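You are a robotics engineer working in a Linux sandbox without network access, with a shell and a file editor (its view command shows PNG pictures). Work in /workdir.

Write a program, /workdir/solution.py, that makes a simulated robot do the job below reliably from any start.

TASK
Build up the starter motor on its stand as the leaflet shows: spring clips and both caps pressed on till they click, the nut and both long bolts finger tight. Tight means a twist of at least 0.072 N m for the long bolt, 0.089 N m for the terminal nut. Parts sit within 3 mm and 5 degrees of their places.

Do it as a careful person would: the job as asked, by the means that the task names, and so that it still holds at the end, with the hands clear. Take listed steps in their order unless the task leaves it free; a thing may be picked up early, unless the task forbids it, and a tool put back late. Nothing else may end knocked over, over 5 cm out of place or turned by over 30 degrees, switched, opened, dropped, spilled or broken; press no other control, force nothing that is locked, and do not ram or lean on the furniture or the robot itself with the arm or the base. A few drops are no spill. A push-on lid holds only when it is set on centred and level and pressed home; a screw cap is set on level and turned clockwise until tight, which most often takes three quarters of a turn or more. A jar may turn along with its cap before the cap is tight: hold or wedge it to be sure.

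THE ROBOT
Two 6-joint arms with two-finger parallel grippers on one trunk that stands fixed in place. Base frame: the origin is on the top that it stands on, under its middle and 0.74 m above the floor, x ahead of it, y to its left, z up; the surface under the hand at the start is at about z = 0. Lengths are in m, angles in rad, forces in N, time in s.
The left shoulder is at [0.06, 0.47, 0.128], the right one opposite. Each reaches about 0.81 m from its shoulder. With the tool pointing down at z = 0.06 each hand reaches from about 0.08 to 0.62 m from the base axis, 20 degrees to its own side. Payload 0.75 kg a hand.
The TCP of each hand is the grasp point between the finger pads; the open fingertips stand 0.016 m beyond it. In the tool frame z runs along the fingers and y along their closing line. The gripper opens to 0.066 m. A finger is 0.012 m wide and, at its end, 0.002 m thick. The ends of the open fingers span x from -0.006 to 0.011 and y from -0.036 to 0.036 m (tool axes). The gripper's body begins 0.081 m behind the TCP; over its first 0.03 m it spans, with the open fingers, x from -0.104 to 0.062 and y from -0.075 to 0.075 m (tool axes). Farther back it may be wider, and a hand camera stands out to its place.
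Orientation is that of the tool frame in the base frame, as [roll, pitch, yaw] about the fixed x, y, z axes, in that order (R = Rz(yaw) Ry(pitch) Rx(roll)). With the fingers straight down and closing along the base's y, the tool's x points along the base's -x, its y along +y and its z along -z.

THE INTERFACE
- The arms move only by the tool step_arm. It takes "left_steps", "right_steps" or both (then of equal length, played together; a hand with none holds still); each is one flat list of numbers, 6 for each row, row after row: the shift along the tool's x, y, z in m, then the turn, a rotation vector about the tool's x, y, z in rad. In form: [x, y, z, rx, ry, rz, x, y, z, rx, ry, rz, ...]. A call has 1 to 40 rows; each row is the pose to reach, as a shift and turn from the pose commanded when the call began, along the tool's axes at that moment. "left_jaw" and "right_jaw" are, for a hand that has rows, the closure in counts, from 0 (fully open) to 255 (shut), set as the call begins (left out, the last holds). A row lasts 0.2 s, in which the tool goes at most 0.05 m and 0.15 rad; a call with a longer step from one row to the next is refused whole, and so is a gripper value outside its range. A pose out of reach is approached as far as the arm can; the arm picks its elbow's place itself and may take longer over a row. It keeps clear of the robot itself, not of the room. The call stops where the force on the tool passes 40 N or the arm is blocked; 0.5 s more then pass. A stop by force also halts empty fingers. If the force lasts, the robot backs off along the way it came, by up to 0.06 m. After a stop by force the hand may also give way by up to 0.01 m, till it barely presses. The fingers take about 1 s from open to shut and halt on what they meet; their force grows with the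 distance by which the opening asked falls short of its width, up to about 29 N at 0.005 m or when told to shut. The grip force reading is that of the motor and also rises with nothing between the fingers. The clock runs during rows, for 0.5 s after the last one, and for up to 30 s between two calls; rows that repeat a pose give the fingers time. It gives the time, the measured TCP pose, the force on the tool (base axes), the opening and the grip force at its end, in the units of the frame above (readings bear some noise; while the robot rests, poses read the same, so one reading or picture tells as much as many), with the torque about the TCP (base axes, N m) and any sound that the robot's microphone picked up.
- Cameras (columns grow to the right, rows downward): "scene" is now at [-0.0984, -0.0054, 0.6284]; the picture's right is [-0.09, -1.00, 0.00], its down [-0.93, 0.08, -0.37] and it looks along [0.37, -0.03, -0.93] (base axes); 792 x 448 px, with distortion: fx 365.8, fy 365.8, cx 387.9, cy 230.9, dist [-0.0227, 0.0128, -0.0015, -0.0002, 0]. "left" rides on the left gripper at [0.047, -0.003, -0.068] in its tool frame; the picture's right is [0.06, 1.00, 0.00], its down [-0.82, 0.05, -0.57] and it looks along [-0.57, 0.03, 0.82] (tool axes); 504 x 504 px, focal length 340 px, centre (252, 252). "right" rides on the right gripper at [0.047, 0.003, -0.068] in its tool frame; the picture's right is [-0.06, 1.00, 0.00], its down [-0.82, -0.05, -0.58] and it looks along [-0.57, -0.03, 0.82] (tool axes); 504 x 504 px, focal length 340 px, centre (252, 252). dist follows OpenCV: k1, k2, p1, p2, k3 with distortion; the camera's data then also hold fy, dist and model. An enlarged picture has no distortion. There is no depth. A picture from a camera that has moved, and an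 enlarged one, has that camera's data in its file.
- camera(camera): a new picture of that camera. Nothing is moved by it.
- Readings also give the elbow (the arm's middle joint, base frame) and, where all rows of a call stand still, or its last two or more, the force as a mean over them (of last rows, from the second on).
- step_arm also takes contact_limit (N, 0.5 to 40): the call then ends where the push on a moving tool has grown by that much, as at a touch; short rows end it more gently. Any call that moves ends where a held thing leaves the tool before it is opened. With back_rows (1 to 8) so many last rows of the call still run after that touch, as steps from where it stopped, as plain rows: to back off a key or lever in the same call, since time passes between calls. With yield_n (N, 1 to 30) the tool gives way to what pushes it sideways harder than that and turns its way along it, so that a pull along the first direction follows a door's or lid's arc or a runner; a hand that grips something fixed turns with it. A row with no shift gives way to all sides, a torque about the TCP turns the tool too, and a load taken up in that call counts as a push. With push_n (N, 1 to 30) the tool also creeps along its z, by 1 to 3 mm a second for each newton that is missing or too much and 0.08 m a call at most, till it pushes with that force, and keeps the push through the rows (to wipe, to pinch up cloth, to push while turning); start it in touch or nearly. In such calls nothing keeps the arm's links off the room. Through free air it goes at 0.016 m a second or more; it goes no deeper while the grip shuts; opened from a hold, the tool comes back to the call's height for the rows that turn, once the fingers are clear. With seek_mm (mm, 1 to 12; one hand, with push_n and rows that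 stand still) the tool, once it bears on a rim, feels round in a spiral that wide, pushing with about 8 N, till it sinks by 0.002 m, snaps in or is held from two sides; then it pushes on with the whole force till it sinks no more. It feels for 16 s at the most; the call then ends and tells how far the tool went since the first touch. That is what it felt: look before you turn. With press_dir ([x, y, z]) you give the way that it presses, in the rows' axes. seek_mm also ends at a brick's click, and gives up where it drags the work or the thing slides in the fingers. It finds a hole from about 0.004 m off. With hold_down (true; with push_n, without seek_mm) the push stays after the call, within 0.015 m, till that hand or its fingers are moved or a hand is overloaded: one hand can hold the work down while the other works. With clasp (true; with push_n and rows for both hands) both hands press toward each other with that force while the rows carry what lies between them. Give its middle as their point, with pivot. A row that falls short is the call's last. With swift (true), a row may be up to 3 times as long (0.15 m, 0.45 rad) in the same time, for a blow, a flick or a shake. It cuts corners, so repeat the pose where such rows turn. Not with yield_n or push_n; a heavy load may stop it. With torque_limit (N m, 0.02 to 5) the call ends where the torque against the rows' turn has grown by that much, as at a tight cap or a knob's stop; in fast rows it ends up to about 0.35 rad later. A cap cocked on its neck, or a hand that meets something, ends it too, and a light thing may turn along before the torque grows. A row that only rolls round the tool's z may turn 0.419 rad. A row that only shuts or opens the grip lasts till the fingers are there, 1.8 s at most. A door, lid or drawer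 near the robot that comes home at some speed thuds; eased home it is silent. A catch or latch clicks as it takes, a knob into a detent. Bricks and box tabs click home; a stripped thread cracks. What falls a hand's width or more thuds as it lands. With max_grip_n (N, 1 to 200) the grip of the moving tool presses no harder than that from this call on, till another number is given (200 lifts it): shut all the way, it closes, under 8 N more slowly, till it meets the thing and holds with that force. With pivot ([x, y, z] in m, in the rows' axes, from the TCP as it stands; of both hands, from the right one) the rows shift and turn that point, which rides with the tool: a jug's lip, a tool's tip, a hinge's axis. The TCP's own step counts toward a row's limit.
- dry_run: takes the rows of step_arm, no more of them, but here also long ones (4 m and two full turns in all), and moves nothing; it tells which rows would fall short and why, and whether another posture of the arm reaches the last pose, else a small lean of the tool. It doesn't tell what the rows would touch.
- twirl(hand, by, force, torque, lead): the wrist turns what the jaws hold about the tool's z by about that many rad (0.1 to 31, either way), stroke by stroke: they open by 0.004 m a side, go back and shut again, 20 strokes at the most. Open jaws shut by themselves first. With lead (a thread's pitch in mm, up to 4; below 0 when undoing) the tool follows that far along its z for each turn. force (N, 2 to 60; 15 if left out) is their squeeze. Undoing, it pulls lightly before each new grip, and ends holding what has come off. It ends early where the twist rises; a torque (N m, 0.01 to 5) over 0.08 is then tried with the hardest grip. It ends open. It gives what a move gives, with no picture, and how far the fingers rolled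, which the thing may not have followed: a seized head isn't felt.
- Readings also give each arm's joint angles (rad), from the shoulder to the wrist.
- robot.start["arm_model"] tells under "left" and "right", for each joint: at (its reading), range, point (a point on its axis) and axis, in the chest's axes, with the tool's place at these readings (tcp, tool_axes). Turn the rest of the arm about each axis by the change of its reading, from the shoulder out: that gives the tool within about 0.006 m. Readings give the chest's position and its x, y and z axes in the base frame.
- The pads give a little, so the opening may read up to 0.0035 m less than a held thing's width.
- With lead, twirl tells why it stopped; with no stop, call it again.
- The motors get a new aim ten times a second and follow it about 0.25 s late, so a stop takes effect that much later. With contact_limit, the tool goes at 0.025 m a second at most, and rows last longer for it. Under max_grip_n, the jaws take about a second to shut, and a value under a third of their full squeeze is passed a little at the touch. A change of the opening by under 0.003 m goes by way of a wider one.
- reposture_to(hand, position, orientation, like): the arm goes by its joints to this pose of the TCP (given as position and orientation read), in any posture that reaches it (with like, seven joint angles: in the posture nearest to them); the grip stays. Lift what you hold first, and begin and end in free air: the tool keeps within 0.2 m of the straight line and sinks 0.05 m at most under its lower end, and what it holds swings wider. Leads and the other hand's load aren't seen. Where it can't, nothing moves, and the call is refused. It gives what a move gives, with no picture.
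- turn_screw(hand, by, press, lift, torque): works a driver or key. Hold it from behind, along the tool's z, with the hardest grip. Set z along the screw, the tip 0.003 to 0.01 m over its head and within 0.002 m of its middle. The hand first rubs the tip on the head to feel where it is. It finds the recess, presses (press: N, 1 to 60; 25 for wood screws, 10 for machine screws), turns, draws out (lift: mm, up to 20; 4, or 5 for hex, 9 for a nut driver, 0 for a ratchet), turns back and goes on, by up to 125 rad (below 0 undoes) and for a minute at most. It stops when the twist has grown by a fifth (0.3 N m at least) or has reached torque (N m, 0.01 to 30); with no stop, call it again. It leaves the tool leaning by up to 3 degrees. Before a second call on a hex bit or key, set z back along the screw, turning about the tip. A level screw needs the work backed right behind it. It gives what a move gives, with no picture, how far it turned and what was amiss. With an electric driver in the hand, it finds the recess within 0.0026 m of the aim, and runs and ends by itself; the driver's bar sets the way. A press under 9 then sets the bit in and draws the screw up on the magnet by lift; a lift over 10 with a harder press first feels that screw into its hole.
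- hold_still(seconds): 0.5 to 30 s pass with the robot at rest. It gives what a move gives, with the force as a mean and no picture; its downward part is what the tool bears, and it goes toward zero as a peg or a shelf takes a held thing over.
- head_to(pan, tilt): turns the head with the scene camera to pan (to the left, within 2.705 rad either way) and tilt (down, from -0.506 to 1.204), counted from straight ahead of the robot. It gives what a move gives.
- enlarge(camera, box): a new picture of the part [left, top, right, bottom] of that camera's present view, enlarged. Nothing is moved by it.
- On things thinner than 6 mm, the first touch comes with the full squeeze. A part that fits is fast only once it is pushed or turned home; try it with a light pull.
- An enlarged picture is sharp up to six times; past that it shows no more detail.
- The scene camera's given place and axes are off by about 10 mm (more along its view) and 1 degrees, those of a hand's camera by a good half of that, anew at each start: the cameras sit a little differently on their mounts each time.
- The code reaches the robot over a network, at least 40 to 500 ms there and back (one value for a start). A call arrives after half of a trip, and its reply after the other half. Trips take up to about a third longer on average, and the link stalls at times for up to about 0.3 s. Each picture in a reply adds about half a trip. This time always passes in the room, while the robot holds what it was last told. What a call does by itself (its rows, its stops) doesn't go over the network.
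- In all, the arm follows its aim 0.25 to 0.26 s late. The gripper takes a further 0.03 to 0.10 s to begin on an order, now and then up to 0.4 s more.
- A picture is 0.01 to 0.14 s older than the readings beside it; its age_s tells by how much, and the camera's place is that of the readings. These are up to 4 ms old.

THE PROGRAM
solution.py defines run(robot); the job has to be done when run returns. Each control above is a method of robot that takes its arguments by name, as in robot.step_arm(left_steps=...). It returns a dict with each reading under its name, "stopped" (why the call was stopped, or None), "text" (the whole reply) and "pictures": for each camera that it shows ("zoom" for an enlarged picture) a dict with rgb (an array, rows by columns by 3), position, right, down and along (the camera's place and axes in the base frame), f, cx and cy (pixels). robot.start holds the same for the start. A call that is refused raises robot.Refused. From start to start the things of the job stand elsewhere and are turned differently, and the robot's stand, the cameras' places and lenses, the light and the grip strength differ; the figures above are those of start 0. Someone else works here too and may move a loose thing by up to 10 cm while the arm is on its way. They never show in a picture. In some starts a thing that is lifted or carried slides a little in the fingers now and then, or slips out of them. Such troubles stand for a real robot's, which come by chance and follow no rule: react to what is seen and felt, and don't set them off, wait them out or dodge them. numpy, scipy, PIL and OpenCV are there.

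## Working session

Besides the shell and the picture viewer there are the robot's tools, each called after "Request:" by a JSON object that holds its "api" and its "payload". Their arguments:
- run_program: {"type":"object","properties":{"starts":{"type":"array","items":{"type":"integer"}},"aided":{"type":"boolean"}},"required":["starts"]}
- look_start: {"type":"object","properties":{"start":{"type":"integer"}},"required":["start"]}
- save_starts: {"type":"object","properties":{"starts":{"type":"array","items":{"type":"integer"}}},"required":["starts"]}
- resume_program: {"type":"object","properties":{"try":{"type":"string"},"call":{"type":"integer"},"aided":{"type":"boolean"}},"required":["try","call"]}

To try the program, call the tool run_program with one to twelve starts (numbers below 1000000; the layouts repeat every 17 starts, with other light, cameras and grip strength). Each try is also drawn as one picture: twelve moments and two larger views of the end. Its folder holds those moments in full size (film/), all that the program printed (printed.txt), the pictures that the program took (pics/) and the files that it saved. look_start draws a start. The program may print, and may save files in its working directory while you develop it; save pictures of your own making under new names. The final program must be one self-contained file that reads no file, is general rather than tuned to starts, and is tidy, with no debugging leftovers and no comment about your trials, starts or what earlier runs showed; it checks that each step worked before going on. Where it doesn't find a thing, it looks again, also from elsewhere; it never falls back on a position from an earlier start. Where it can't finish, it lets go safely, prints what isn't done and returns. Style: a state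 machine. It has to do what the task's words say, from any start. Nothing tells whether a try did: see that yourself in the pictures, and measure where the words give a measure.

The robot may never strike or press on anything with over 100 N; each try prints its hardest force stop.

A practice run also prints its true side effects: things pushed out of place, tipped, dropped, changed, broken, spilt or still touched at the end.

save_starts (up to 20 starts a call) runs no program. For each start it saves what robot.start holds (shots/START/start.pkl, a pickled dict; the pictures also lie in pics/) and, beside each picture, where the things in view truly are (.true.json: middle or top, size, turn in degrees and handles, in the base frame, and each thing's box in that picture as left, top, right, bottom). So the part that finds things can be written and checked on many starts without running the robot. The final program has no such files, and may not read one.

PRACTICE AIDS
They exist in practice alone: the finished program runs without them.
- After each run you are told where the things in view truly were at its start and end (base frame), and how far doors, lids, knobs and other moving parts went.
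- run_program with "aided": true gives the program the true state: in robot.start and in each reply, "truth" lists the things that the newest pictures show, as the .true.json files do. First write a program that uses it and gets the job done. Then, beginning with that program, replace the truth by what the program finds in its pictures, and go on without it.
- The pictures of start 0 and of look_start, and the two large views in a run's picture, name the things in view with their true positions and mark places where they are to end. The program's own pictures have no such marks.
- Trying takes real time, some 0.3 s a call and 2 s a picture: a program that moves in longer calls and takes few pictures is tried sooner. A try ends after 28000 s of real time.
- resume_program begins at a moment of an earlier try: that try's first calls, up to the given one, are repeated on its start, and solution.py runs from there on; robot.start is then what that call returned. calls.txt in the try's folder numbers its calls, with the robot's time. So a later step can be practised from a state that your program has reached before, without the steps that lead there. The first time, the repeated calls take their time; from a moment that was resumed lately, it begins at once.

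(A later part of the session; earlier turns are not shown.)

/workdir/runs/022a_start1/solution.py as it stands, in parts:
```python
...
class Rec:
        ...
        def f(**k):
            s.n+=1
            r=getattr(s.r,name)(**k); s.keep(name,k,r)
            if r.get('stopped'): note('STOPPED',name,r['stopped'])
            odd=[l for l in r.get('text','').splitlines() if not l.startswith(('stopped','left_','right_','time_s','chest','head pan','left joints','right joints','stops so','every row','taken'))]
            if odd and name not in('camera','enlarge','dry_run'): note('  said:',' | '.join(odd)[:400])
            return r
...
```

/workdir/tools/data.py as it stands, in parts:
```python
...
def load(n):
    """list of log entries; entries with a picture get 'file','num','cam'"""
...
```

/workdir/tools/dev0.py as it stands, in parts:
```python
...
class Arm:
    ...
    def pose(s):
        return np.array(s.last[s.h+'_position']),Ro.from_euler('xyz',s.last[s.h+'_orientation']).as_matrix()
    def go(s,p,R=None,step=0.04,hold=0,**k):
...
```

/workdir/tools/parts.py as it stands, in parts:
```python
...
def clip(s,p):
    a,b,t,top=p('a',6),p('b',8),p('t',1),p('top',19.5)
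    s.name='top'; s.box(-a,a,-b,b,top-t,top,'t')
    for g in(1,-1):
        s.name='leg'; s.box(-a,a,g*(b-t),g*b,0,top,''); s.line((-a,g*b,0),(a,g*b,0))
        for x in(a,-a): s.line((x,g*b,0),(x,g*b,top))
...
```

View /tmp/caps036.png

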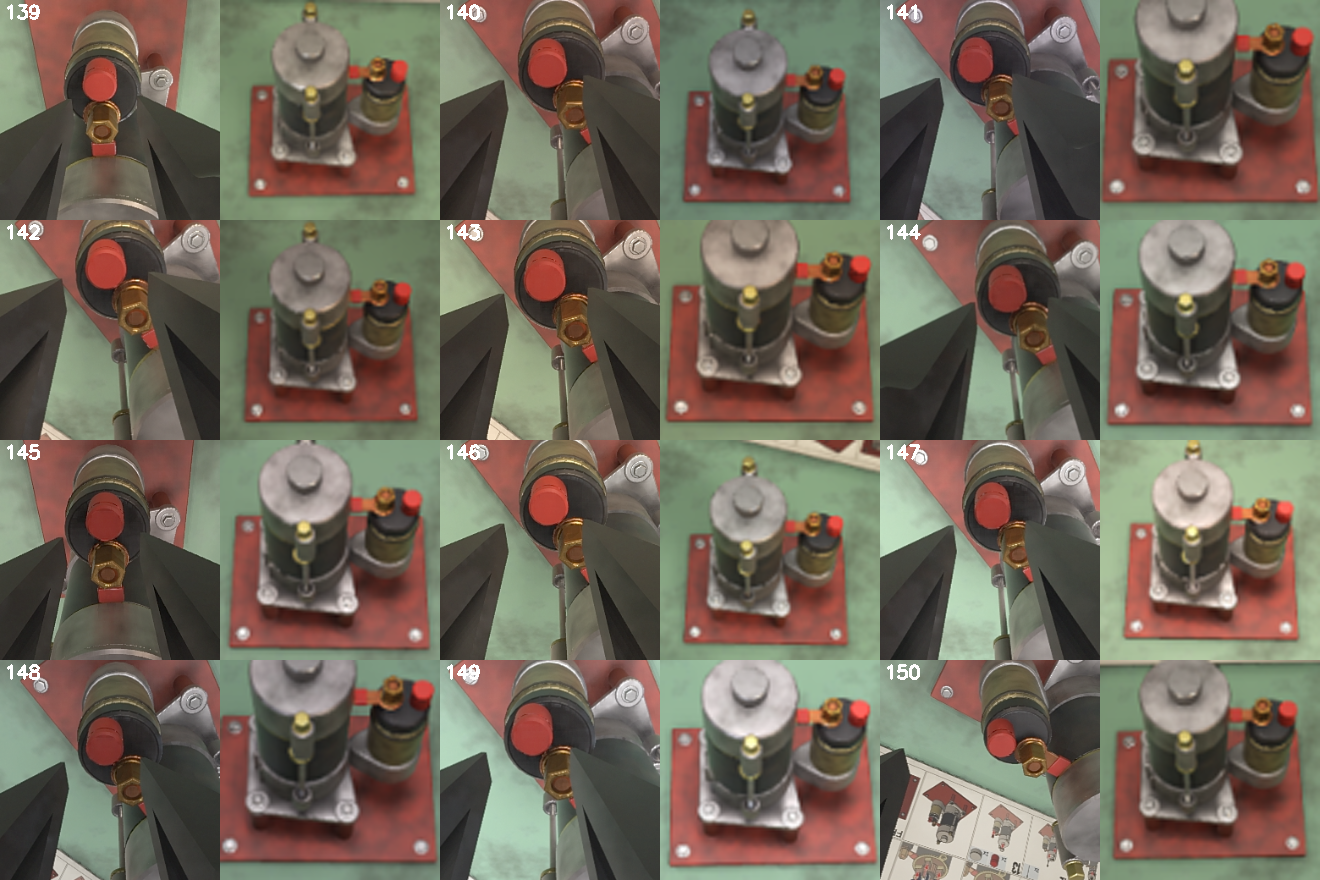

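Request:
{"api": "run_program", "payload": {"starts": [151,152,153,154,155,156,157,158,159,160,161,162]}}

```text
start 151: the program ran to its end; ended at 1314 s after 780 calls; force stops 0; side effects: none; picture: runs/037_start151/film.png
truly, at the start (base frame, m): drive pinion middle [0.323, 0.034, 0.022], turned -87.0 degrees; round centre plate middle [0.282, 0.231, 0.01], turned -121.0 degrees; field housing middle [0.126, 0.135, 0.032], turned -86.0 degrees; small armature middle [0.26, -0.253, 0.093], turned -90.0 degrees; strapped brush holder middle [0.155, 0.249, 0.008], turned -90.0 degrees; thrust collar middle [0.034, 0.111, 0.004], turned -76.0 degrees; eared end cover middle [0.033, 0.281, 0.023], turned -95.0 degrees; copper brush middle [0.196, -0.24, 0.008], turned -126.0 degrees; copper brush middle [0.198, -0.289, 0.008], turned -85.0 degrees; copper brush middle [0.234, -0.188, 0.008], turned -62.0 degrees; copper brush middle [0.195, -0.322, 0.008], turned -83.0 degrees; spring clip middle [0.102, -0.193, 0.012], turned -119.0 degrees; spring clip middle [0.077, -0.107, 0.012], turned -82.0 degrees; spring clip middle [0.035, -0.279, 0.012], turned -75.0 degrees; spring clip middle [0.071, -0.267, 0.012], turned -65.0 degrees; long bolt middle [0.26, -0.31, 0.063], turned -90.0 degrees
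truly, at the end (base frame, m): drive pinion middle [0.185, 0.005, 0.056], turned -112.0 degrees; round centre plate middle [0.185, 0.004, 0.088], turned -157.0 degrees; field housing middle [0.185, 0.004, 0.114], turned -55.0 degrees; small armature middle [0.185, 0.004, 0.101], turned -56.0 degrees; strapped brush holder middle [0.185, -0.014, 0.149], turned -90.0 degrees; thrust collar middle [0.185, 0.004, 0.173], turned -111.0 degrees; eared end cover middle [0.185, 0.005, 0.172], turned -90.0 degrees; copper brush middle [0.199, 0.019, 0.157], turned 44.0 degrees; copper brush middle [0.171, -0.01, 0.157], turned -135.0 degrees; copper brush middle [0.172, 0.018, 0.157], turned -45.0 degrees; copper brush middle [0.2, -0.01, 0.157], turned -45.0 degrees; spring clip middle [0.201, 0.02, 0.161], turned 45.0 degrees; spring clip middle [0.17, 0.02, 0.161], turned 135.0 degrees; spring clip middle [0.17, -0.011, 0.161], turned -135.0 degrees; spring clip middle [0.2, -0.011, 0.161], turned -45.0 degrees; long bolt middle [0.142, 0.005, 0.132], turned -91.0 degrees
The motor is built up.

start 152: the program ran to its end; ended at 1461 s after 768 calls; force stops 0; side effects: none; picture: runs/037_start152/film.png
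truly, at the start (base frame, m): drive pinion middle [0.306, 0.091, 0.022], turned -109.0 degrees; round centre plate middle [0.3, 0.305, 0.01], turned -95.0 degrees; field housing middle [0.135, 0.164, 0.032], turned -104.0 degrees; small armature middle [0.26, -0.253, 0.093], turned -90.0 degrees; strapped brush holder middle [0.165, 0.302, 0.008], turned -90.0 degrees; thrust collar middle [0.033, 0.105, 0.004], turned -77.0 degrees; eared end cover middle [0.045, 0.311, 0.023], turned -111.0 degrees; copper brush middle [0.155, -0.135, 0.008], turned -93.0 degrees; copper brush middle [0.136, -0.179, 0.008], turned -124.0 degrees; copper brush middle [0.201, -0.314, 0.008], turned -61.0 degrees; copper brush middle [0.039, -0.289, 0.008], turned -102.0 degrees; spring clip middle [0.017, -0.126, 0.012], turned -101.0 degrees; spring clip middle [0.004, -0.2, 0.012], turned -67.0 degrees; spring clip middle [0.206, -0.159, 0.012], turned -125.0 degrees; spring clip middle [0.128, -0.367, 0.012], turned -98.0 degrees; long bolt middle [0.26, -0.31, 0.063], turned -90.0 degrees
truly, at the end (base frame, m): drive pinion middle [0.186, 0.005, 0.056], turned -139.0 degrees; round centre plate middle [0.185, 0.005, 0.088], turned -156.0 degrees; field housing middle [0.185, 0.005, 0.114], turned -109.0 degrees; small armature middle [0.185, 0.005, 0.101], turned -89.0 degrees; strapped brush holder middle [0.184, -0.013, 0.149], turned -90.0 degrees; thrust collar middle [0.186, 0.004, 0.173], turned -112.0 degrees; eared end cover middle [0.185, 0.005, 0.172], turned 90.0 degrees; copper brush middle [0.198, -0.009, 0.157], turned -45.0 degrees; copper brush middle [0.198, 0.02, 0.157], turned -135.0 degrees; copper brush middle [0.17, -0.009, 0.157], turned -136.0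 degrees; copper brush middle [0.169, 0.02, 0.157], turned 135.0 degrees; spring clip middle [0.169, 0.021, 0.161], turned -45.0 degrees; spring clip middle [0.169, -0.01, 0.161], turned -136.0 degrees; spring clip middle [0.2, 0.021, 0.161], turned 45.0 degrees; spring clip middle [0.199, -0.01, 0.161], turned -45.0 degrees; long bolt middle [0.142, 0.005, 0.132], turned -98.0 degrees
The motor is built up.

start 153: the program ran to its end; ended at 1377 s after 776 calls; force stops 0; side effects: none; picture: runs/037_start153/film.png
truly, at the start (base frame, m): drive pinion middle [0.243, 0.191, 0.022], turned -69.0 degrees; round centre plate middle [0.335, 0.28, 0.01], turned -79.0 degrees; field housing middle [0.116, 0.132, 0.032], turned -91.0 degrees; small armature middle [0.26, -0.253, 0.093], turned -90.0 degrees; strapped brush holder middle [0.167, 0.291, 0.008], turned -85.0 degrees; thrust collar middle [0.022, 0.072, 0.004], turned -88.0 degrees; eared end cover middle [0.035, 0.256, 0.023], turned -110.0 degrees; copper brush middle [0.143, -0.151, 0.008], turned -113.0 degrees; copper brush middle [0.138, -0.26, 0.008], turned -110.0 degrees; copper brush middle [0.075, -0.157, 0.008], turned -90.0 degrees; copper brush middle [0.133, -0.201, 0.008], turned -96.0 degrees; spring clip middle [0.076, -0.092, 0.012], turned -66.0 degrees; spring clip middle [0.182, -0.267, 0.012], turned -106.0 degrees; spring clip middle [0.058, -0.285, 0.012], turned -76.0 degrees; spring clip middle [0.174, -0.393, 0.012], turned -103.0 degrees; long bolt middle [0.26, -0.31, 0.063], turned -90.0 degrees
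truly, at the end (base frame, m): drive pinion middle [0.185, 0.005, 0.056], turned -100.0 degrees; round centre plate middle [0.185, 0.005, 0.088], turned -111.0 degrees; field housing middle [0.185, 0.005, 0.114], turned -65.0 degrees; small armature middle [0.185, 0.005, 0.101], turned -89.0 degrees; strapped brush holder middle [0.184, -0.013, 0.149], turned -90.0 degrees; thrust collar middle [0.185, 0.005, 0.173], turned -158.0 degrees; eared end cover middle [0.185, 0.005, 0.172], turned -91.0 degrees; copper brush middle [0.199, 0.019, 0.157], turned 44.0 degrees; copper brush middle [0.199, -0.01, 0.157], turned -45.0 degrees; copper brush middle [0.169, -0.01, 0.157], turned -135.0 degrees; copper brush middle [0.171, 0.018, 0.157], turned -45.0 degrees; spring clip middle [0.169, 0.02, 0.161], turned -45.0 degrees; spring clip middle [0.2, 0.02, 0.161], turned 45.0 degrees; spring clip middle [0.2, -0.01, 0.161], turned -45.0 degrees; spring clip middle [0.169, -0.01, 0.161], turned -136.0 degrees; long bolt middle [0.228, 0.005, 0.132], turned -129.0 degrees
The motor is built up.

start 154: the program ran to its end; ended at 1480 s after 835 calls; force stops 0; side effects: none; picture: runs/037_start154/film.png
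truly, at the start (base frame, m): drive pinion middle [0.257, 0.17, 0.022], turned -73.0 degrees; round centre plate middle [0.367, 0.274, 0.01], turned -84.0 degrees; field housing middle [0.158, 0.142, 0.032], turned -91.0 degrees; small armature middle [0.26, -0.253, 0.093], turned -90.0 degrees; strapped brush holder middle [0.165, 0.311, 0.008], turned -84.0 degrees; thrust collar middle [-0.004, 0.076, 0.004], turned -67.0 degrees; eared end cover middle [0.044, 0.286, 0.023], turned -96.0 degrees; copper brush middle [0.196, -0.233, 0.008], turned -78.0 degrees; copper brush middle [0.085, -0.149, 0.008], turned -93.0 degrees; copper brush middle [0.164, -0.302, 0.008], turned -46.0 degrees; copper brush middle [0.116, -0.37, 0.008], turned -108.0 degrees; spring clip middle [0.178, -0.153, 0.012], turned -48.0 degrees; spring clip middle [0.158, -0.198, 0.012], turned -55.0 degrees; spring clip middle [0.124, -0.337, 0.012], turned -106.0 degrees; spring clip middle [0.175, -0.4, 0.012], turned -127.0 degrees; long bolt middle [0.26, -0.31, 0.063], turned -90.0 degrees
truly, at the end (base frame, m): drive pinion middle [0.185, 0.005, 0.056], turned -113.0 degrees; round centre plate middle [0.185, 0.005, 0.088], turned -146.0 degrees; field housing middle [0.185, 0.005, 0.114], turned -71.0 degrees; small armature middle [0.185, 0.005, 0.101], turned -89.0 degrees; strapped brush holder middle [0.185, -0.012, 0.149], turned -90.0 degrees; thrust collar middle [0.184, 0.005, 0.173], turned 177.0 degrees; eared end cover middle [0.185, 0.005, 0.172], turned -90.0 degrees; copper brush middle [0.17, -0.008, 0.157], turned -135.0 degrees; copper brush middle [0.198, 0.019, 0.157], turned 45.0 degrees; copper brush middle [0.17, 0.02, 0.157], turned 135.0 degrees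; copper brush middle [0.199, -0.008, 0.157], turned -45.0 degrees; spring clip middle [0.169, 0.021, 0.161], turned -45.0 degrees; spring clip middle [0.2, 0.021, 0.161], turned 45.0 degrees; spring clip middle [0.169, -0.009, 0.161], turned -135.0 degrees; spring clip middle [0.2, -0.009, 0.161], turned -45.0 degrees; long bolt middle [0.228, 0.005, 0.132], turned -108.0 degrees
The motor is built up.

start 155: the program ran to its end; ended at 1696 s after 866 calls; force stops 0; side effects: none; picture: runs/037_start155/film.png
truly, at the start (base frame, m): drive pinion middle [0.287, 0.109, 0.022], turned -53.0 degrees; round centre plate middle [0.154, 0.176, 0.01], turned -66.0 degrees; field housing middle [0.057, 0.093, 0.032], turned -89.0 degrees; small armature middle [0.26, -0.253, 0.093], turned -90.0 degrees; strapped brush holder middle [0.166, 0.315, 0.008], turned -91.0 degrees; thrust collar middle [0.021, 0.176, 0.004], turned -123.0 degrees; eared end cover middle [0.033, 0.252, 0.023], turned -94.0 degrees; copper brush middle [0.133, -0.158, 0.008], turned -118.0 degrees; copper brush middle [0.027, -0.112, 0.008], turned -101.0 degrees; copper brush middle [0.055, -0.233, 0.008], turned -118.0 degrees; copper brush middle [0.193, -0.251, 0.008], turned -64.0 degrees; spring clip middle [0.2, -0.157, 0.012], turned -104.0 degrees; spring clip middle [0.107, -0.199, 0.012], turned -80.0 degrees; spring clip middle [0.145, -0.276, 0.012], turned -85.0 degrees; spring clip middle [0.013, -0.21, 0.012], turned -127.0 degrees; long bolt middle [0.26, -0.31, 0.063], turned -90.0 degrees
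truly, at the end (base frame, m): drive pinion middle [0.184, 0.005, 0.056], turned -46.0 degrees; round centre plate middle [0.184, 0.004, 0.088], turned -68.0 degrees; field housing middle [0.184, 0.004, 0.114], turned -73.0 degrees; small armature middle [0.185, 0.005, 0.101], turned -56.0 degrees; strapped brush holder middle [0.185, -0.014, 0.149], turned -90.0 degrees; thrust collar middle [0.185, 0.004, 0.173], turned -126.0 degrees; eared end cover middle [0.185, 0.005, 0.172], turned -90.0 degrees; copper brush middle [0.17, 0.019, 0.157], turned -45.0 degrees; copper brush middle [0.199, 0.019, 0.157], turned -135.0 degrees; copper brush middle [0.17, -0.01, 0.157], turned -135.0 degrees; copper brush middle [0.2, -0.01, 0.157], turned -45.0 degrees; spring clip middle [0.2, 0.019, 0.161], turned 45.0 degrees; spring clip middle [0.17, -0.011, 0.161], turned -136.0 degrees; spring clip middle [0.17, 0.019, 0.161], turned 135.0 degrees; spring clip middle [0.2, -0.011, 0.161], turned -44.0 degrees; long bolt middle [0.142, 0.005, 0.132], turned -67.0 degrees
Trouble: the red cap does not go in.
Trouble: the right arm stopped short: out of reach.
The motor is built up.

start 156: the program ran to its end; ended at 1352 s after 739 calls; force stops 0; side effects: none; picture: runs/037_start156/film.png
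truly, at the start (base frame, m): drive pinion middle [0.262, 0.168, 0.022], turned -78.0 degrees; round centre plate middle [0.381, 0.244, 0.01], turned -119.0 degrees; field housing middle [0.178, 0.181, 0.032], turned -89.0 degrees; small armature middle [0.26, -0.253, 0.093], turned -90.0 degrees; strapped brush holder middle [0.168, 0.289, 0.008], turned -85.0 degrees; thrust collar middle [0.002, 0.153, 0.004], turned -69.0 degrees; eared end cover middle [0.04, 0.292, 0.023], turned -97.0 degrees; copper brush middle [0.044, -0.144, 0.008], turned -68.0 degrees; copper brush middle [0.171, -0.214, 0.008], turned -83.0 degrees; copper brush middle [0.177, -0.265, 0.008], turned -102.0 degrees; copper brush middle [0.136, -0.292, 0.008], turned -95.0 degrees; spring clip middle [0.13, -0.22, 0.012], turned -76.0 degrees; spring clip middle [0.106, -0.178, 0.012], turned -102.0 degrees; spring clip middle [0.074, -0.302, 0.012], turned -59.0 degrees; spring clip middle [0.186, -0.363, 0.012], turned -74.0 degrees; long bolt middle [0.26, -0.31, 0.063], turned -90.0 degrees
truly, at the end (base frame, m): field housing middle [0.185, 0.004, 0.114], turned -115.0 degrees; small armature middle [0.185, 0.004, 0.101], turned -56.0 degrees; strapped brush holder middle [0.185, -0.013, 0.149], turned -90.0 degrees; thrust collar middle [0.184, 0.004, 0.173], turned -38.0 degrees; eared end cover middle [0.185, 0.005, 0.172], turned -91.0 degrees; copper brush middle [0.17, -0.01, 0.157], turned 44.0 degrees; copper brush middle [0.198, -0.01, 0.157], turned -45.0 degrees; copper brush middle [0.199, 0.019, 0.157], turned 45.0 degrees; copper brush middle [0.17, 0.019, 0.157], turned 135.0 degrees; spring clip middle [0.2, -0.01, 0.161], turned -45.0 degrees; spring clip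 middle [0.169, -0.01, 0.161], turned -135.0 degrees; spring clip middle [0.2, 0.02, 0.161], turned 45.0 degrees; spring clip middle [0.169, 0.02, 0.161], turned 135.0 degrees; long bolt middle [0.228, 0.005, 0.132], turned -68.0 degrees; long bolt middle [0.142, 0.005, 0.132], turned -106.0 degrees; terminal nut middle [0.185, -0.057, 0.155], turned 46.0 degrees
Trouble: the left arm stopped short: stopped in row 9 (left hand): the held thing left the tool; the commanded pose is now the measured one.
Trouble: the left arm stopped short: stopped in row 8 (left hand): the held thing left the tool; the commanded pose is now the measured one.
The motor is built up.

start 157: the program ran to its end; ended at 1350 s after 755 calls; force stops 0; side effects: none; picture: runs/037_start157/film.png
truly, at the start (base frame, m): drive pinion middle [0.348, 0.055, 0.022], turned -119.0 degrees; round centre plate middle [0.279, 0.264, 0.01], turned -67.0 degrees; field housing middle [0.186, 0.17, 0.032], turned -91.0 degrees; small armature middle [0.26, -0.253, 0.093], turned -90.0 degrees; strapped brush holder middle [0.167, 0.335, 0.008], turned -94.0 degrees; thrust collar middle [0.042, 0.084, 0.004], turned -90.0 degrees; eared end cover middle [0.032, 0.309, 0.023], turned -85.0 degrees; copper brush middle [0.285, -0.184, 0.008], turned -127.0 degrees; copper brush middle [0.209, -0.143, 0.008], turned -82.0 degrees; copper brush middle [0.162, -0.178, 0.008], turned -97.0 degrees; copper brush middle [0.055, -0.314, 0.008], turned -89.0 degrees; spring clip middle [0.049, -0.055, 0.012], turned -96.0 degrees; spring clip middle [0.033, -0.209, 0.012], turned -93.0 degrees; spring clip middle [-0.014, -0.221, 0.012], turned -109.0 degrees; spring clip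 middle [0.145, -0.279, 0.012], turned -104.0 degrees; long bolt middle [0.26, -0.31, 0.063], turned -90.0 degrees
truly, at the end (base frame, m): drive pinion middle [0.185, 0.004, 0.056], turned -156.0 degrees; round centre plate middle [0.186, 0.005, 0.088], turned -96.0 degrees; field housing middle [0.186, 0.004, 0.114], turned -95.0 degrees; small armature middle [0.186, 0.005, 0.101], turned -69.0 degrees; strapped brush holder middle [0.185, -0.013, 0.149], turned -90.0 degrees; thrust collar middle [0.186, 0.005, 0.173], turned 146.0 degrees; eared end cover middle [0.185, 0.005, 0.172], turned 90.0 degrees; copper brush middle [0.171, -0.009, 0.157], turned -135.0 degrees; copper brush middle [0.2, -0.01, 0.157], turned -45.0 degrees; copper brush middle [0.171, 0.02, 0.157], turned 135.0 degrees; copper brush middle [0.2, 0.02, 0.157], turned 44.0 degrees; spring clip middle [0.201, -0.01, 0.161], turned -45.0 degrees; spring clip middle [0.17, 0.02, 0.161], turned 135.0 degrees; spring clip middle [0.201, 0.02, 0.161], turned 45.0 degrees; spring clip middle [0.17, -0.01, 0.161], turned -135.0 degrees; long bolt middle [0.228, 0.005, 0.132], turned -53.0 degrees
The motor is built up.

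start 158: the program ran to its end; ended at 1328 s after 687 calls; force stops 0; side effects: none; picture: runs/037_start158/film.png
truly, at the start (base frame, m): drive pinion middle [0.357, 0.16, 0.022], turned -87.0 degrees; round centre plate middle [0.276, 0.193, 0.01], turned -112.0 degrees; field housing middle [0.184, 0.152, 0.032], turned -90.0 degrees; small armature middle [0.26, -0.253, 0.093], turned -90.0 degrees; strapped brush holder middle [0.162, 0.297, 0.008], turned -85.0 degrees; thrust collar middle [0.089, 0.211, 0.004], turned -78.0 degrees; eared end cover middle [0.046, 0.302, 0.023], turned -89.0 degrees; copper brush middle [0.248, -0.175, 0.008], turned -61.0 degrees; copper brush middle [0.033, -0.135, 0.008], turned -65.0 degrees; copper brush middle [0.193, -0.2, 0.008], turned -73.0 degrees; copper brush middle [0.197, -0.252, 0.008], turned -64.0 degrees; spring clip middle [-0.014, -0.116, 0.012], turned -53.0 degrees; spring clip middle [0.021, -0.191, 0.012], turned -88.0 degrees; spring clip middle [0.165, -0.249, 0.012], turned -79.0 degrees; spring clip middle [0.067, -0.321, 0.012], turned -104.0 degrees; long bolt middle [0.26, -0.31, 0.063], turned -90.0 degrees
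truly, at the end (base frame, m): drive pinion middle [0.184, 0.005, 0.056], turned -120.0 degrees; round centre plate middle [0.185, 0.005, 0.088], turned -140.0 degrees; field housing middle [0.185, 0.005, 0.114], turned -94.0 degrees; small armature middle [0.185, 0.005, 0.101], turned -58.0 degrees; strapped brush holder middle [0.186, -0.013, 0.149], turned -90.0 degrees; thrust collar middle [0.185, 0.005, 0.173], turned -77.0 degrees; eared end cover middle [0.185, 0.005, 0.172], turned 90.0 degrees; copper brush middle [0.199, 0.018, 0.157], turned -135.0 degrees; copper brush middle [0.172, 0.019, 0.157], turned -45.0 degrees; copper brush middle [0.171, -0.009, 0.157], turned 45.0 degrees; copper brush middle [0.199, -0.009, 0.157], turned 135.0 degrees; spring clip middle [0.171, -0.01, 0.161], turned 45.0 degrees; spring clip middle [0.171, 0.021, 0.161], turned 135.0 degrees; spring clip middle [0.201, -0.01, 0.161], turned -44.0 degrees; spring clip middle [0.201, 0.021, 0.161], turned 45.0 degrees; long bolt middle [0.228, 0.005, 0.132], turned -113.0 degrees
The motor is built up.

start 159: the program ran to its end; ended at 1197 s after 717 calls; force stops 0; side effects: none; picture: runs/037_start159/film.png
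truly, at the start (base frame, m): drive pinion middle [0.298, 0.153, 0.022], turned -77.0 degrees; round centre plate middle [0.28, 0.286, 0.01], turned -101.0 degrees; field housing middle [0.194, 0.15, 0.032], turned -93.0 degrees; small armature middle [0.26, -0.253, 0.093], turned -90.0 degrees; strapped brush holder middle [0.16, 0.312, 0.008], turned -95.0 degrees; thrust collar middle [0.037, 0.103, 0.004], turned -66.0 degrees; eared end cover middle [0.028, 0.272, 0.023], turned -90.0 degrees; copper brush middle [0.119, -0.218, 0.008], turned -101.0 degrees; copper brush middle [0.049, -0.252, 0.008], turned -65.0 degrees; copper brush middle [0.187, -0.209, 0.008], turned -58.0 degrees; copper brush middle [0.164, -0.244, 0.008], turned -53.0 degrees; spring clip middle [0.192, -0.146, 0.012], turned -52.0 degrees; spring clip middle [0.18, -0.292, 0.012], turned -52.0 degrees; spring clip middle [0.017, -0.261, 0.012], turned -97.0 degrees; spring clip middle [0.086, -0.223, 0.012], turned -133.0 degrees; long bolt middle [0.26, -0.31, 0.063], turned -90.0 degrees
truly, at the end (base frame, m): drive pinion middle [0.184, 0.005, 0.056], turned -111.0 degrees; field housing middle [0.184, 0.005, 0.114], turned -96.0 degrees; small armature middle [0.185, 0.005, 0.101], turned -64.0 degrees; strapped brush holder middle [0.185, -0.014, 0.149], turned -90.0 degrees; thrust collar middle [0.185, 0.005, 0.173], turned 169.0 degrees; eared end cover middle [0.185, 0.005, 0.172], turned -90.0 degrees; copper brush middle [0.171, -0.009, 0.157], turned -135.0 degrees; copper brush middle [0.198, -0.009, 0.157], turned -45.0 degrees; copper brush middle [0.171, 0.02, 0.157], turned 135.0 degrees; copper brush middle [0.199, 0.02, 0.157], turned 45.0 degrees; spring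 clip middle [0.2, -0.011, 0.161], turned 135.0 degrees; spring clip middle [0.17, -0.011, 0.161], turned -136.0 degrees; spring clip middle [0.17, 0.02, 0.161], turned 135.0 degrees; spring clip middle [0.2, 0.02, 0.161], turned 45.0 degrees; long bolt middle [0.142, 0.005, 0.132], turned -86.0 degrees; long bolt middle [0.228, 0.005, 0.132], turned 171.0 degrees
Trouble: the left arm stopped short: stopped in row 8 (left hand): the held thing left the tool; the commanded pose is now the measured one.
The motor is built up.

start 160: the program ran to its end; ended at 1411 s after 777 calls; force stops 0; side effects: none; picture: runs/037_start160/film.png
truly, at the start (base frame, m): drive pinion middle [0.307, 0.183, 0.022], turned -77.0 degrees; round centre plate middle [0.277, 0.301, 0.01], turned -87.0 degrees; field housing middle [0.174, 0.167, 0.032], turned -60.0 degrees; small armature middle [0.26, -0.253, 0.093], turned -90.0 degrees; strapped brush holder middle [0.161, 0.297, 0.008], turned -85.0 degrees; thrust collar middle [0.098, 0.127, 0.004], turned -79.0 degrees; eared end cover middle [0.043, 0.307, 0.023], turned -114.0 degrees; copper brush middle [0.054, -0.148, 0.008], turned -76.0 degrees; copper brush middle [0.255, -0.189, 0.008], turned -71.0 degrees; copper brush middle [0.057, -0.182, 0.008], turned -93.0 degrees; copper brush middle [0.194, -0.271, 0.008], turned -113.0 degrees; spring clip middle [0.048, -0.082, 0.012], turned -85.0 degrees; spring clip middle [0.177, -0.179, 0.012], turned -91.0 degrees; spring clip middle [0.079, -0.297, 0.012], turned -97.0 degrees; spring clip middle [0.201, -0.403, 0.012], turned -65.0 degrees; long bolt middle [0.26, -0.31, 0.063], turned -90.0 degrees
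truly, at the end (base frame, m): drive pinion middle [0.185, 0.006, 0.056], turned -81.0 degrees; field housing middle [0.185, 0.005, 0.114], turned -65.0 degrees; small armature middle [0.185, 0.006, 0.101], turned -64.0 degrees; strapped brush holder middle [0.185, -0.012, 0.149], turned -90.0 degrees; thrust collar middle [0.185, 0.006, 0.173], turned -23.0 degrees; eared end cover middle [0.185, 0.006, 0.172], turned 90.0 degrees; copper brush middle [0.2, -0.008, 0.157], turned -46.0 degrees; copper brush middle [0.171, 0.021, 0.157], turned -46.0 degrees; copper brush middle [0.171, -0.009, 0.157], turned -135.0 degrees; copper brush middle [0.199, 0.02, 0.157], turned 45.0 degrees; spring clip middle [0.17, -0.009, 0.161], turned -136.0 degrees; spring clip middle [0.17, 0.022, 0.161], turned -45.0 degrees; spring clip middle [0.201, 0.021, 0.161], turned 45.0 degrees; spring clip middle [0.201, -0.009, 0.161], turned -45.0 degrees; long bolt middle [0.142, 0.005, 0.132], turned -89.0 degrees; long bolt middle [0.228, 0.005, 0.132], turned -155.0 degrees
The motor is built up.

start 161: the program ran to its end; ended at 1206 s after 736 calls; force stops 0; side effects: none; picture: runs/037_start161/film.png
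truly, at the start (base frame, m): drive pinion middle [0.243, 0.161, 0.022], turned -97.0 degrees; round centre plate middle [0.322, 0.256, 0.01], turned -70.0 degrees; field housing middle [0.157, 0.153, 0.032], turned -117.0 degrees; small armature middle [0.26, -0.253, 0.093], turned -90.0 degrees; strapped brush holder middle [0.161, 0.297, 0.008], turned -85.0 degrees; thrust collar middle [0.084, 0.053, 0.004], turned -90.0 degrees; eared end cover middle [0.036, 0.241, 0.023], turned -102.0 degrees; copper brush middle [0.184, -0.184, 0.008], turned -95.0 degrees; copper brush middle [0.047, -0.154, 0.008], turned -129.0 degrees; copper brush middle [0.183, -0.256, 0.008], turned -69.0 degrees; copper brush middle [0.175, -0.315, 0.008], turned -73.0 degrees; spring clip middle [0.04, -0.115, 0.012], turned -99.0 degrees; spring clip middle [0.154, -0.212, 0.012], turned -48.0 degrees; spring clip middle [0.159, -0.347, 0.012], turned -117.0 degrees; spring clip middle [0.083, -0.222, 0.012], turned -78.0 degrees; long bolt middle [0.26, -0.31, 0.063], turned -90.0 degrees
truly, at the end (base frame, m): drive pinion middle [0.185, 0.005, 0.056], turned -127.0 degrees; round centre plate middle [0.184, 0.005, 0.088], turned -78.0 degrees; field housing middle [0.184, 0.006, 0.114], turned -118.0 degrees; small armature middle [0.185, 0.005, 0.101], turned -58.0 degrees; strapped brush holder middle [0.184, -0.012, 0.149], turned -90.0 degrees; thrust collar middle [0.184, 0.005, 0.173], turned -113.0 degrees; eared end cover middle [0.185, 0.005, 0.172], turned -90.0 degrees; copper brush middle [0.17, 0.02, 0.157], turned -45.0 degrees; copper brush middle [0.17, -0.009, 0.157], turned -136.0 degrees; copper brush middle [0.199, 0.02, 0.157], turned 45.0 degrees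; copper brush middle [0.198, -0.009, 0.157], turned -45.0 degrees; spring clip middle [0.169, 0.021, 0.161], turned -45.0 degrees; spring clip middle [0.2, -0.009, 0.161], turned -45.0 degrees; spring clip middle [0.2, 0.021, 0.161], turned 45.0 degrees; spring clip middle [0.169, -0.009, 0.161], turned -136.0 degrees; long bolt middle [0.228, 0.005, 0.132], turned -115.0 degrees
Trouble: the centre plate is not where it was.
The motor is built up.

start 162: the program ran to its end; ended at 1351 s after 708 calls; force stops 0; side effects: none; picture: runs/037_start162/film.png
truly, at the start (base frame, m): drive pinion middle [0.278, 0.13, 0.022], turned -76.0 degrees; round centre plate middle [0.266, 0.281, 0.01], turned -86.0 degrees; field housing middle [0.196, 0.159, 0.032], turned -100.0 degrees; small armature middle [0.26, -0.253, 0.093], turned -90.0 degrees; strapped brush holder middle [0.161, 0.297, 0.008], turned -85.0 degrees; thrust collar middle [0.054, 0.16, 0.004], turned -87.0 degrees; eared end cover middle [0.048, 0.248, 0.023], turned -102.0 degrees; copper brush middle [0.143, -0.207, 0.008], turned -136.0 degrees; copper brush middle [0.185, -0.187, 0.008], turned -94.0 degrees; copper brush middle [0.204, -0.158, 0.008], turned -51.0 degrees; copper brush middle [0.164, -0.274, 0.008], turned -87.0 degrees; spring clip middle [0.126, -0.147, 0.012], turned -84.0 degrees; spring clip middle [0.033, -0.191, 0.012], turned -85.0 degrees; spring clip middle [0.095, -0.276, 0.012], turned -87.0 degrees; spring clip middle [0.188, -0.326, 0.012], turned -70.0 degrees; long bolt middle [0.26, -0.31, 0.063], turned -90.0 degrees
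truly, at the end (base frame, m): drive pinion middle [0.185, 0.005, 0.056], turned -111.0 degrees; round centre plate middle [0.185, 0.005, 0.088], turned -145.0 degrees; field housing middle [0.184, 0.005, 0.114], turned -100.0 degrees; small armature middle [0.185, 0.005, 0.101], turned -59.0 degrees; strapped brush holder middle [0.184, -0.014, 0.149], turned -90.0 degrees; thrust collar middle [0.184, 0.005, 0.173], turned -89.0 degrees; eared end cover middle [0.185, 0.005, 0.172], turned -90.0 degrees; copper brush middle [0.199, 0.018, 0.157], turned 45.0 degrees; copper brush middle [0.199, -0.009, 0.157], turned 135.0 degrees; copper brush middle [0.17, -0.01, 0.157], turned 45.0 degrees; copper brush middle [0.17, 0.02, 0.157], turned -45.0 degrees; spring clip middle [0.169, -0.011, 0.161], turned -136.0 degrees; spring clip middle [0.2, 0.02, 0.161], turned 45.0 degrees; spring clip middle [0.2, -0.011, 0.161], turned -45.0 degrees; spring clip middle [0.169, 0.02, 0.161], turned -45.0 degrees; long bolt middle [0.228, 0.005, 0.132], turned -94.0 degrees
The motor is built up.
```

```bash
cd /workdir; cat > tools/ends.py <<'E'
"""ends.py RUN: red cap close-up and end view of each try -> /tmp/capsRUN.png"""
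import glob,cv2,numpy as np,os,json,sys
ims=[]
for d in sorted(glob.glob(f'/workdir/runs/{sys.argv[1]}_*')):
    fs=sorted(glob.glob(d+'/pics/*right.png'),key=lambda f:int(os.path.basename(f).split('_')[0]))
    P=[np.array(json.load(open(f[:-3]+'json'))['position']) for f in fs]
    k=max(i for i,p in enumerate(P) if p[2]<0.2); k=max(i for i in range(k) if P[i][2]>0.24)
    a=cv2.imread(fs[k]); a=cv2.resize(np.clip(255*(a/255.)**0.75,0,255).astype(np.uint8)[90:350,122:382],(220,220))
    b=cv2.imread(sorted(glob.glob(d+'/film/11_*'))[0]); h,w=b.shape[:2]
    r=(b[...,2].astype(int)-b[...,1]>35)[int(.42*h):int(.65*h),int(.4*w):int(.58*w)]; y,x=np.argwhere(r).mean(0).astype(int)+(int(.42*h),int(.4*w))
    s=int(w*0.085); b=cv2.resize(b[y-int(1.55*s):y+int(.45*s),x-s:x+s],(220,220),interpolation=cv2.INTER_CUBIC)
    im=np.hstack([a,b]); cv2.putText(im,d[-3:],(4,18),0,0.6,(255,255,255),2); ims.append(im)
cv2.imwrite(f'/tmp/caps{sys.argv[1]}.png',np.vstack([np.hstack(ims[i:i+3]) for i in (0,3,6,9)]))
E
python tools/ends.py 037
```

```text
(no output)
```

View /tmp/caps037.png

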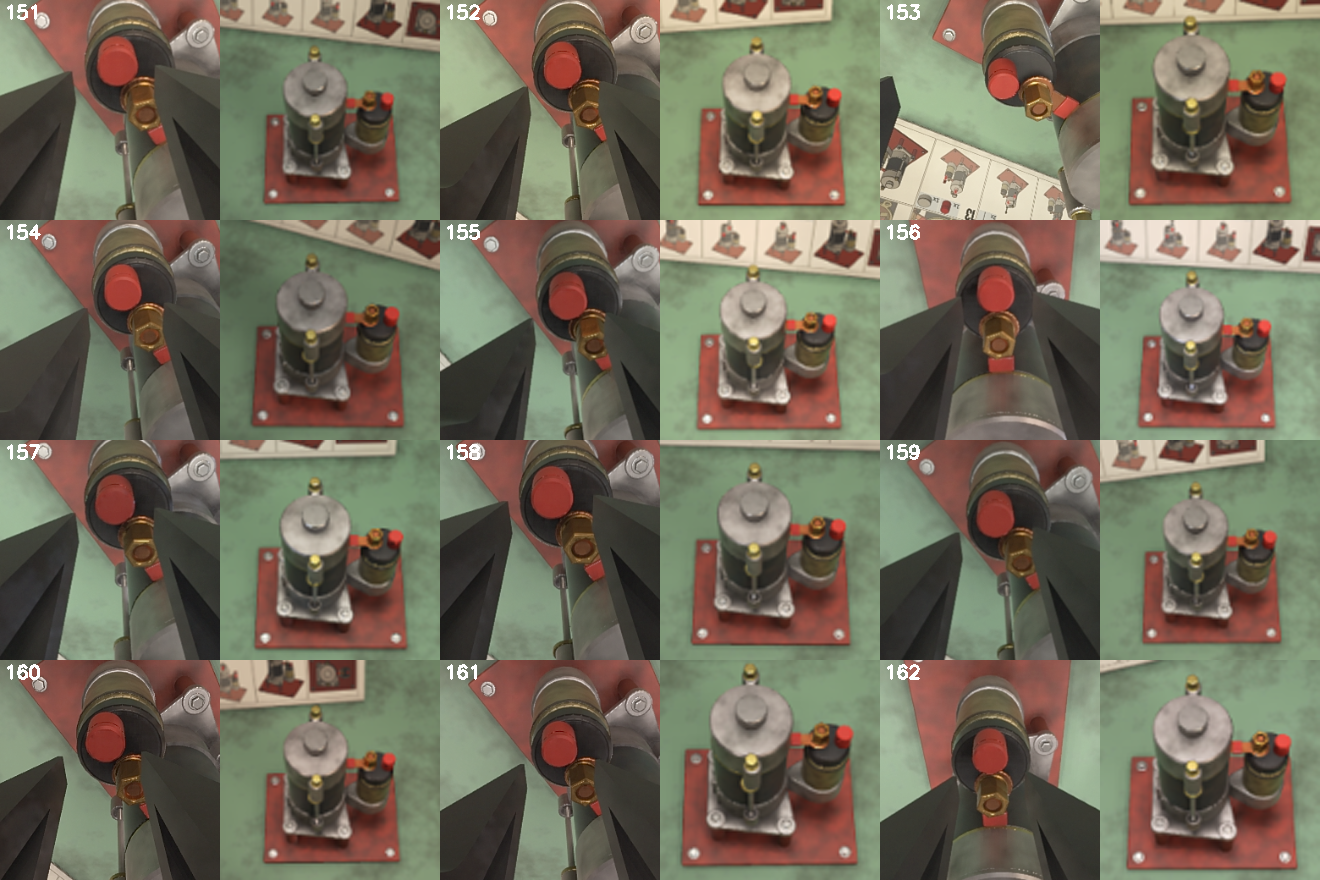

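```bash
cd /workdir && cmp solution.py runs/036_start139/solution.py && cmp solution.py runs/037_start162/solution.py && echo same; for p in "built up" "left the tool\|no longer in the hand" "not where it was" "does not go in" "out of reach" "Not done"; do echo "$p: $(cat runs/03[67]_*/printed.txt | grep -c "$p") times in $(grep -l "$p" runs/03[67]_*/printed.txt | wc -l) tries"; done; cat runs/03[67]_*/printed.txt | grep -c Trouble
```

```text
same
built up: 24 times in 24 tries
left the tool\|no longer in the hand: 7 times in 5 tries
not where it was: 6 times in 6 tries
does not go in: 1 times in 1 tries
out of reach: 1 times in 1 tries
Not done: 0 times in 0 tries
15
```

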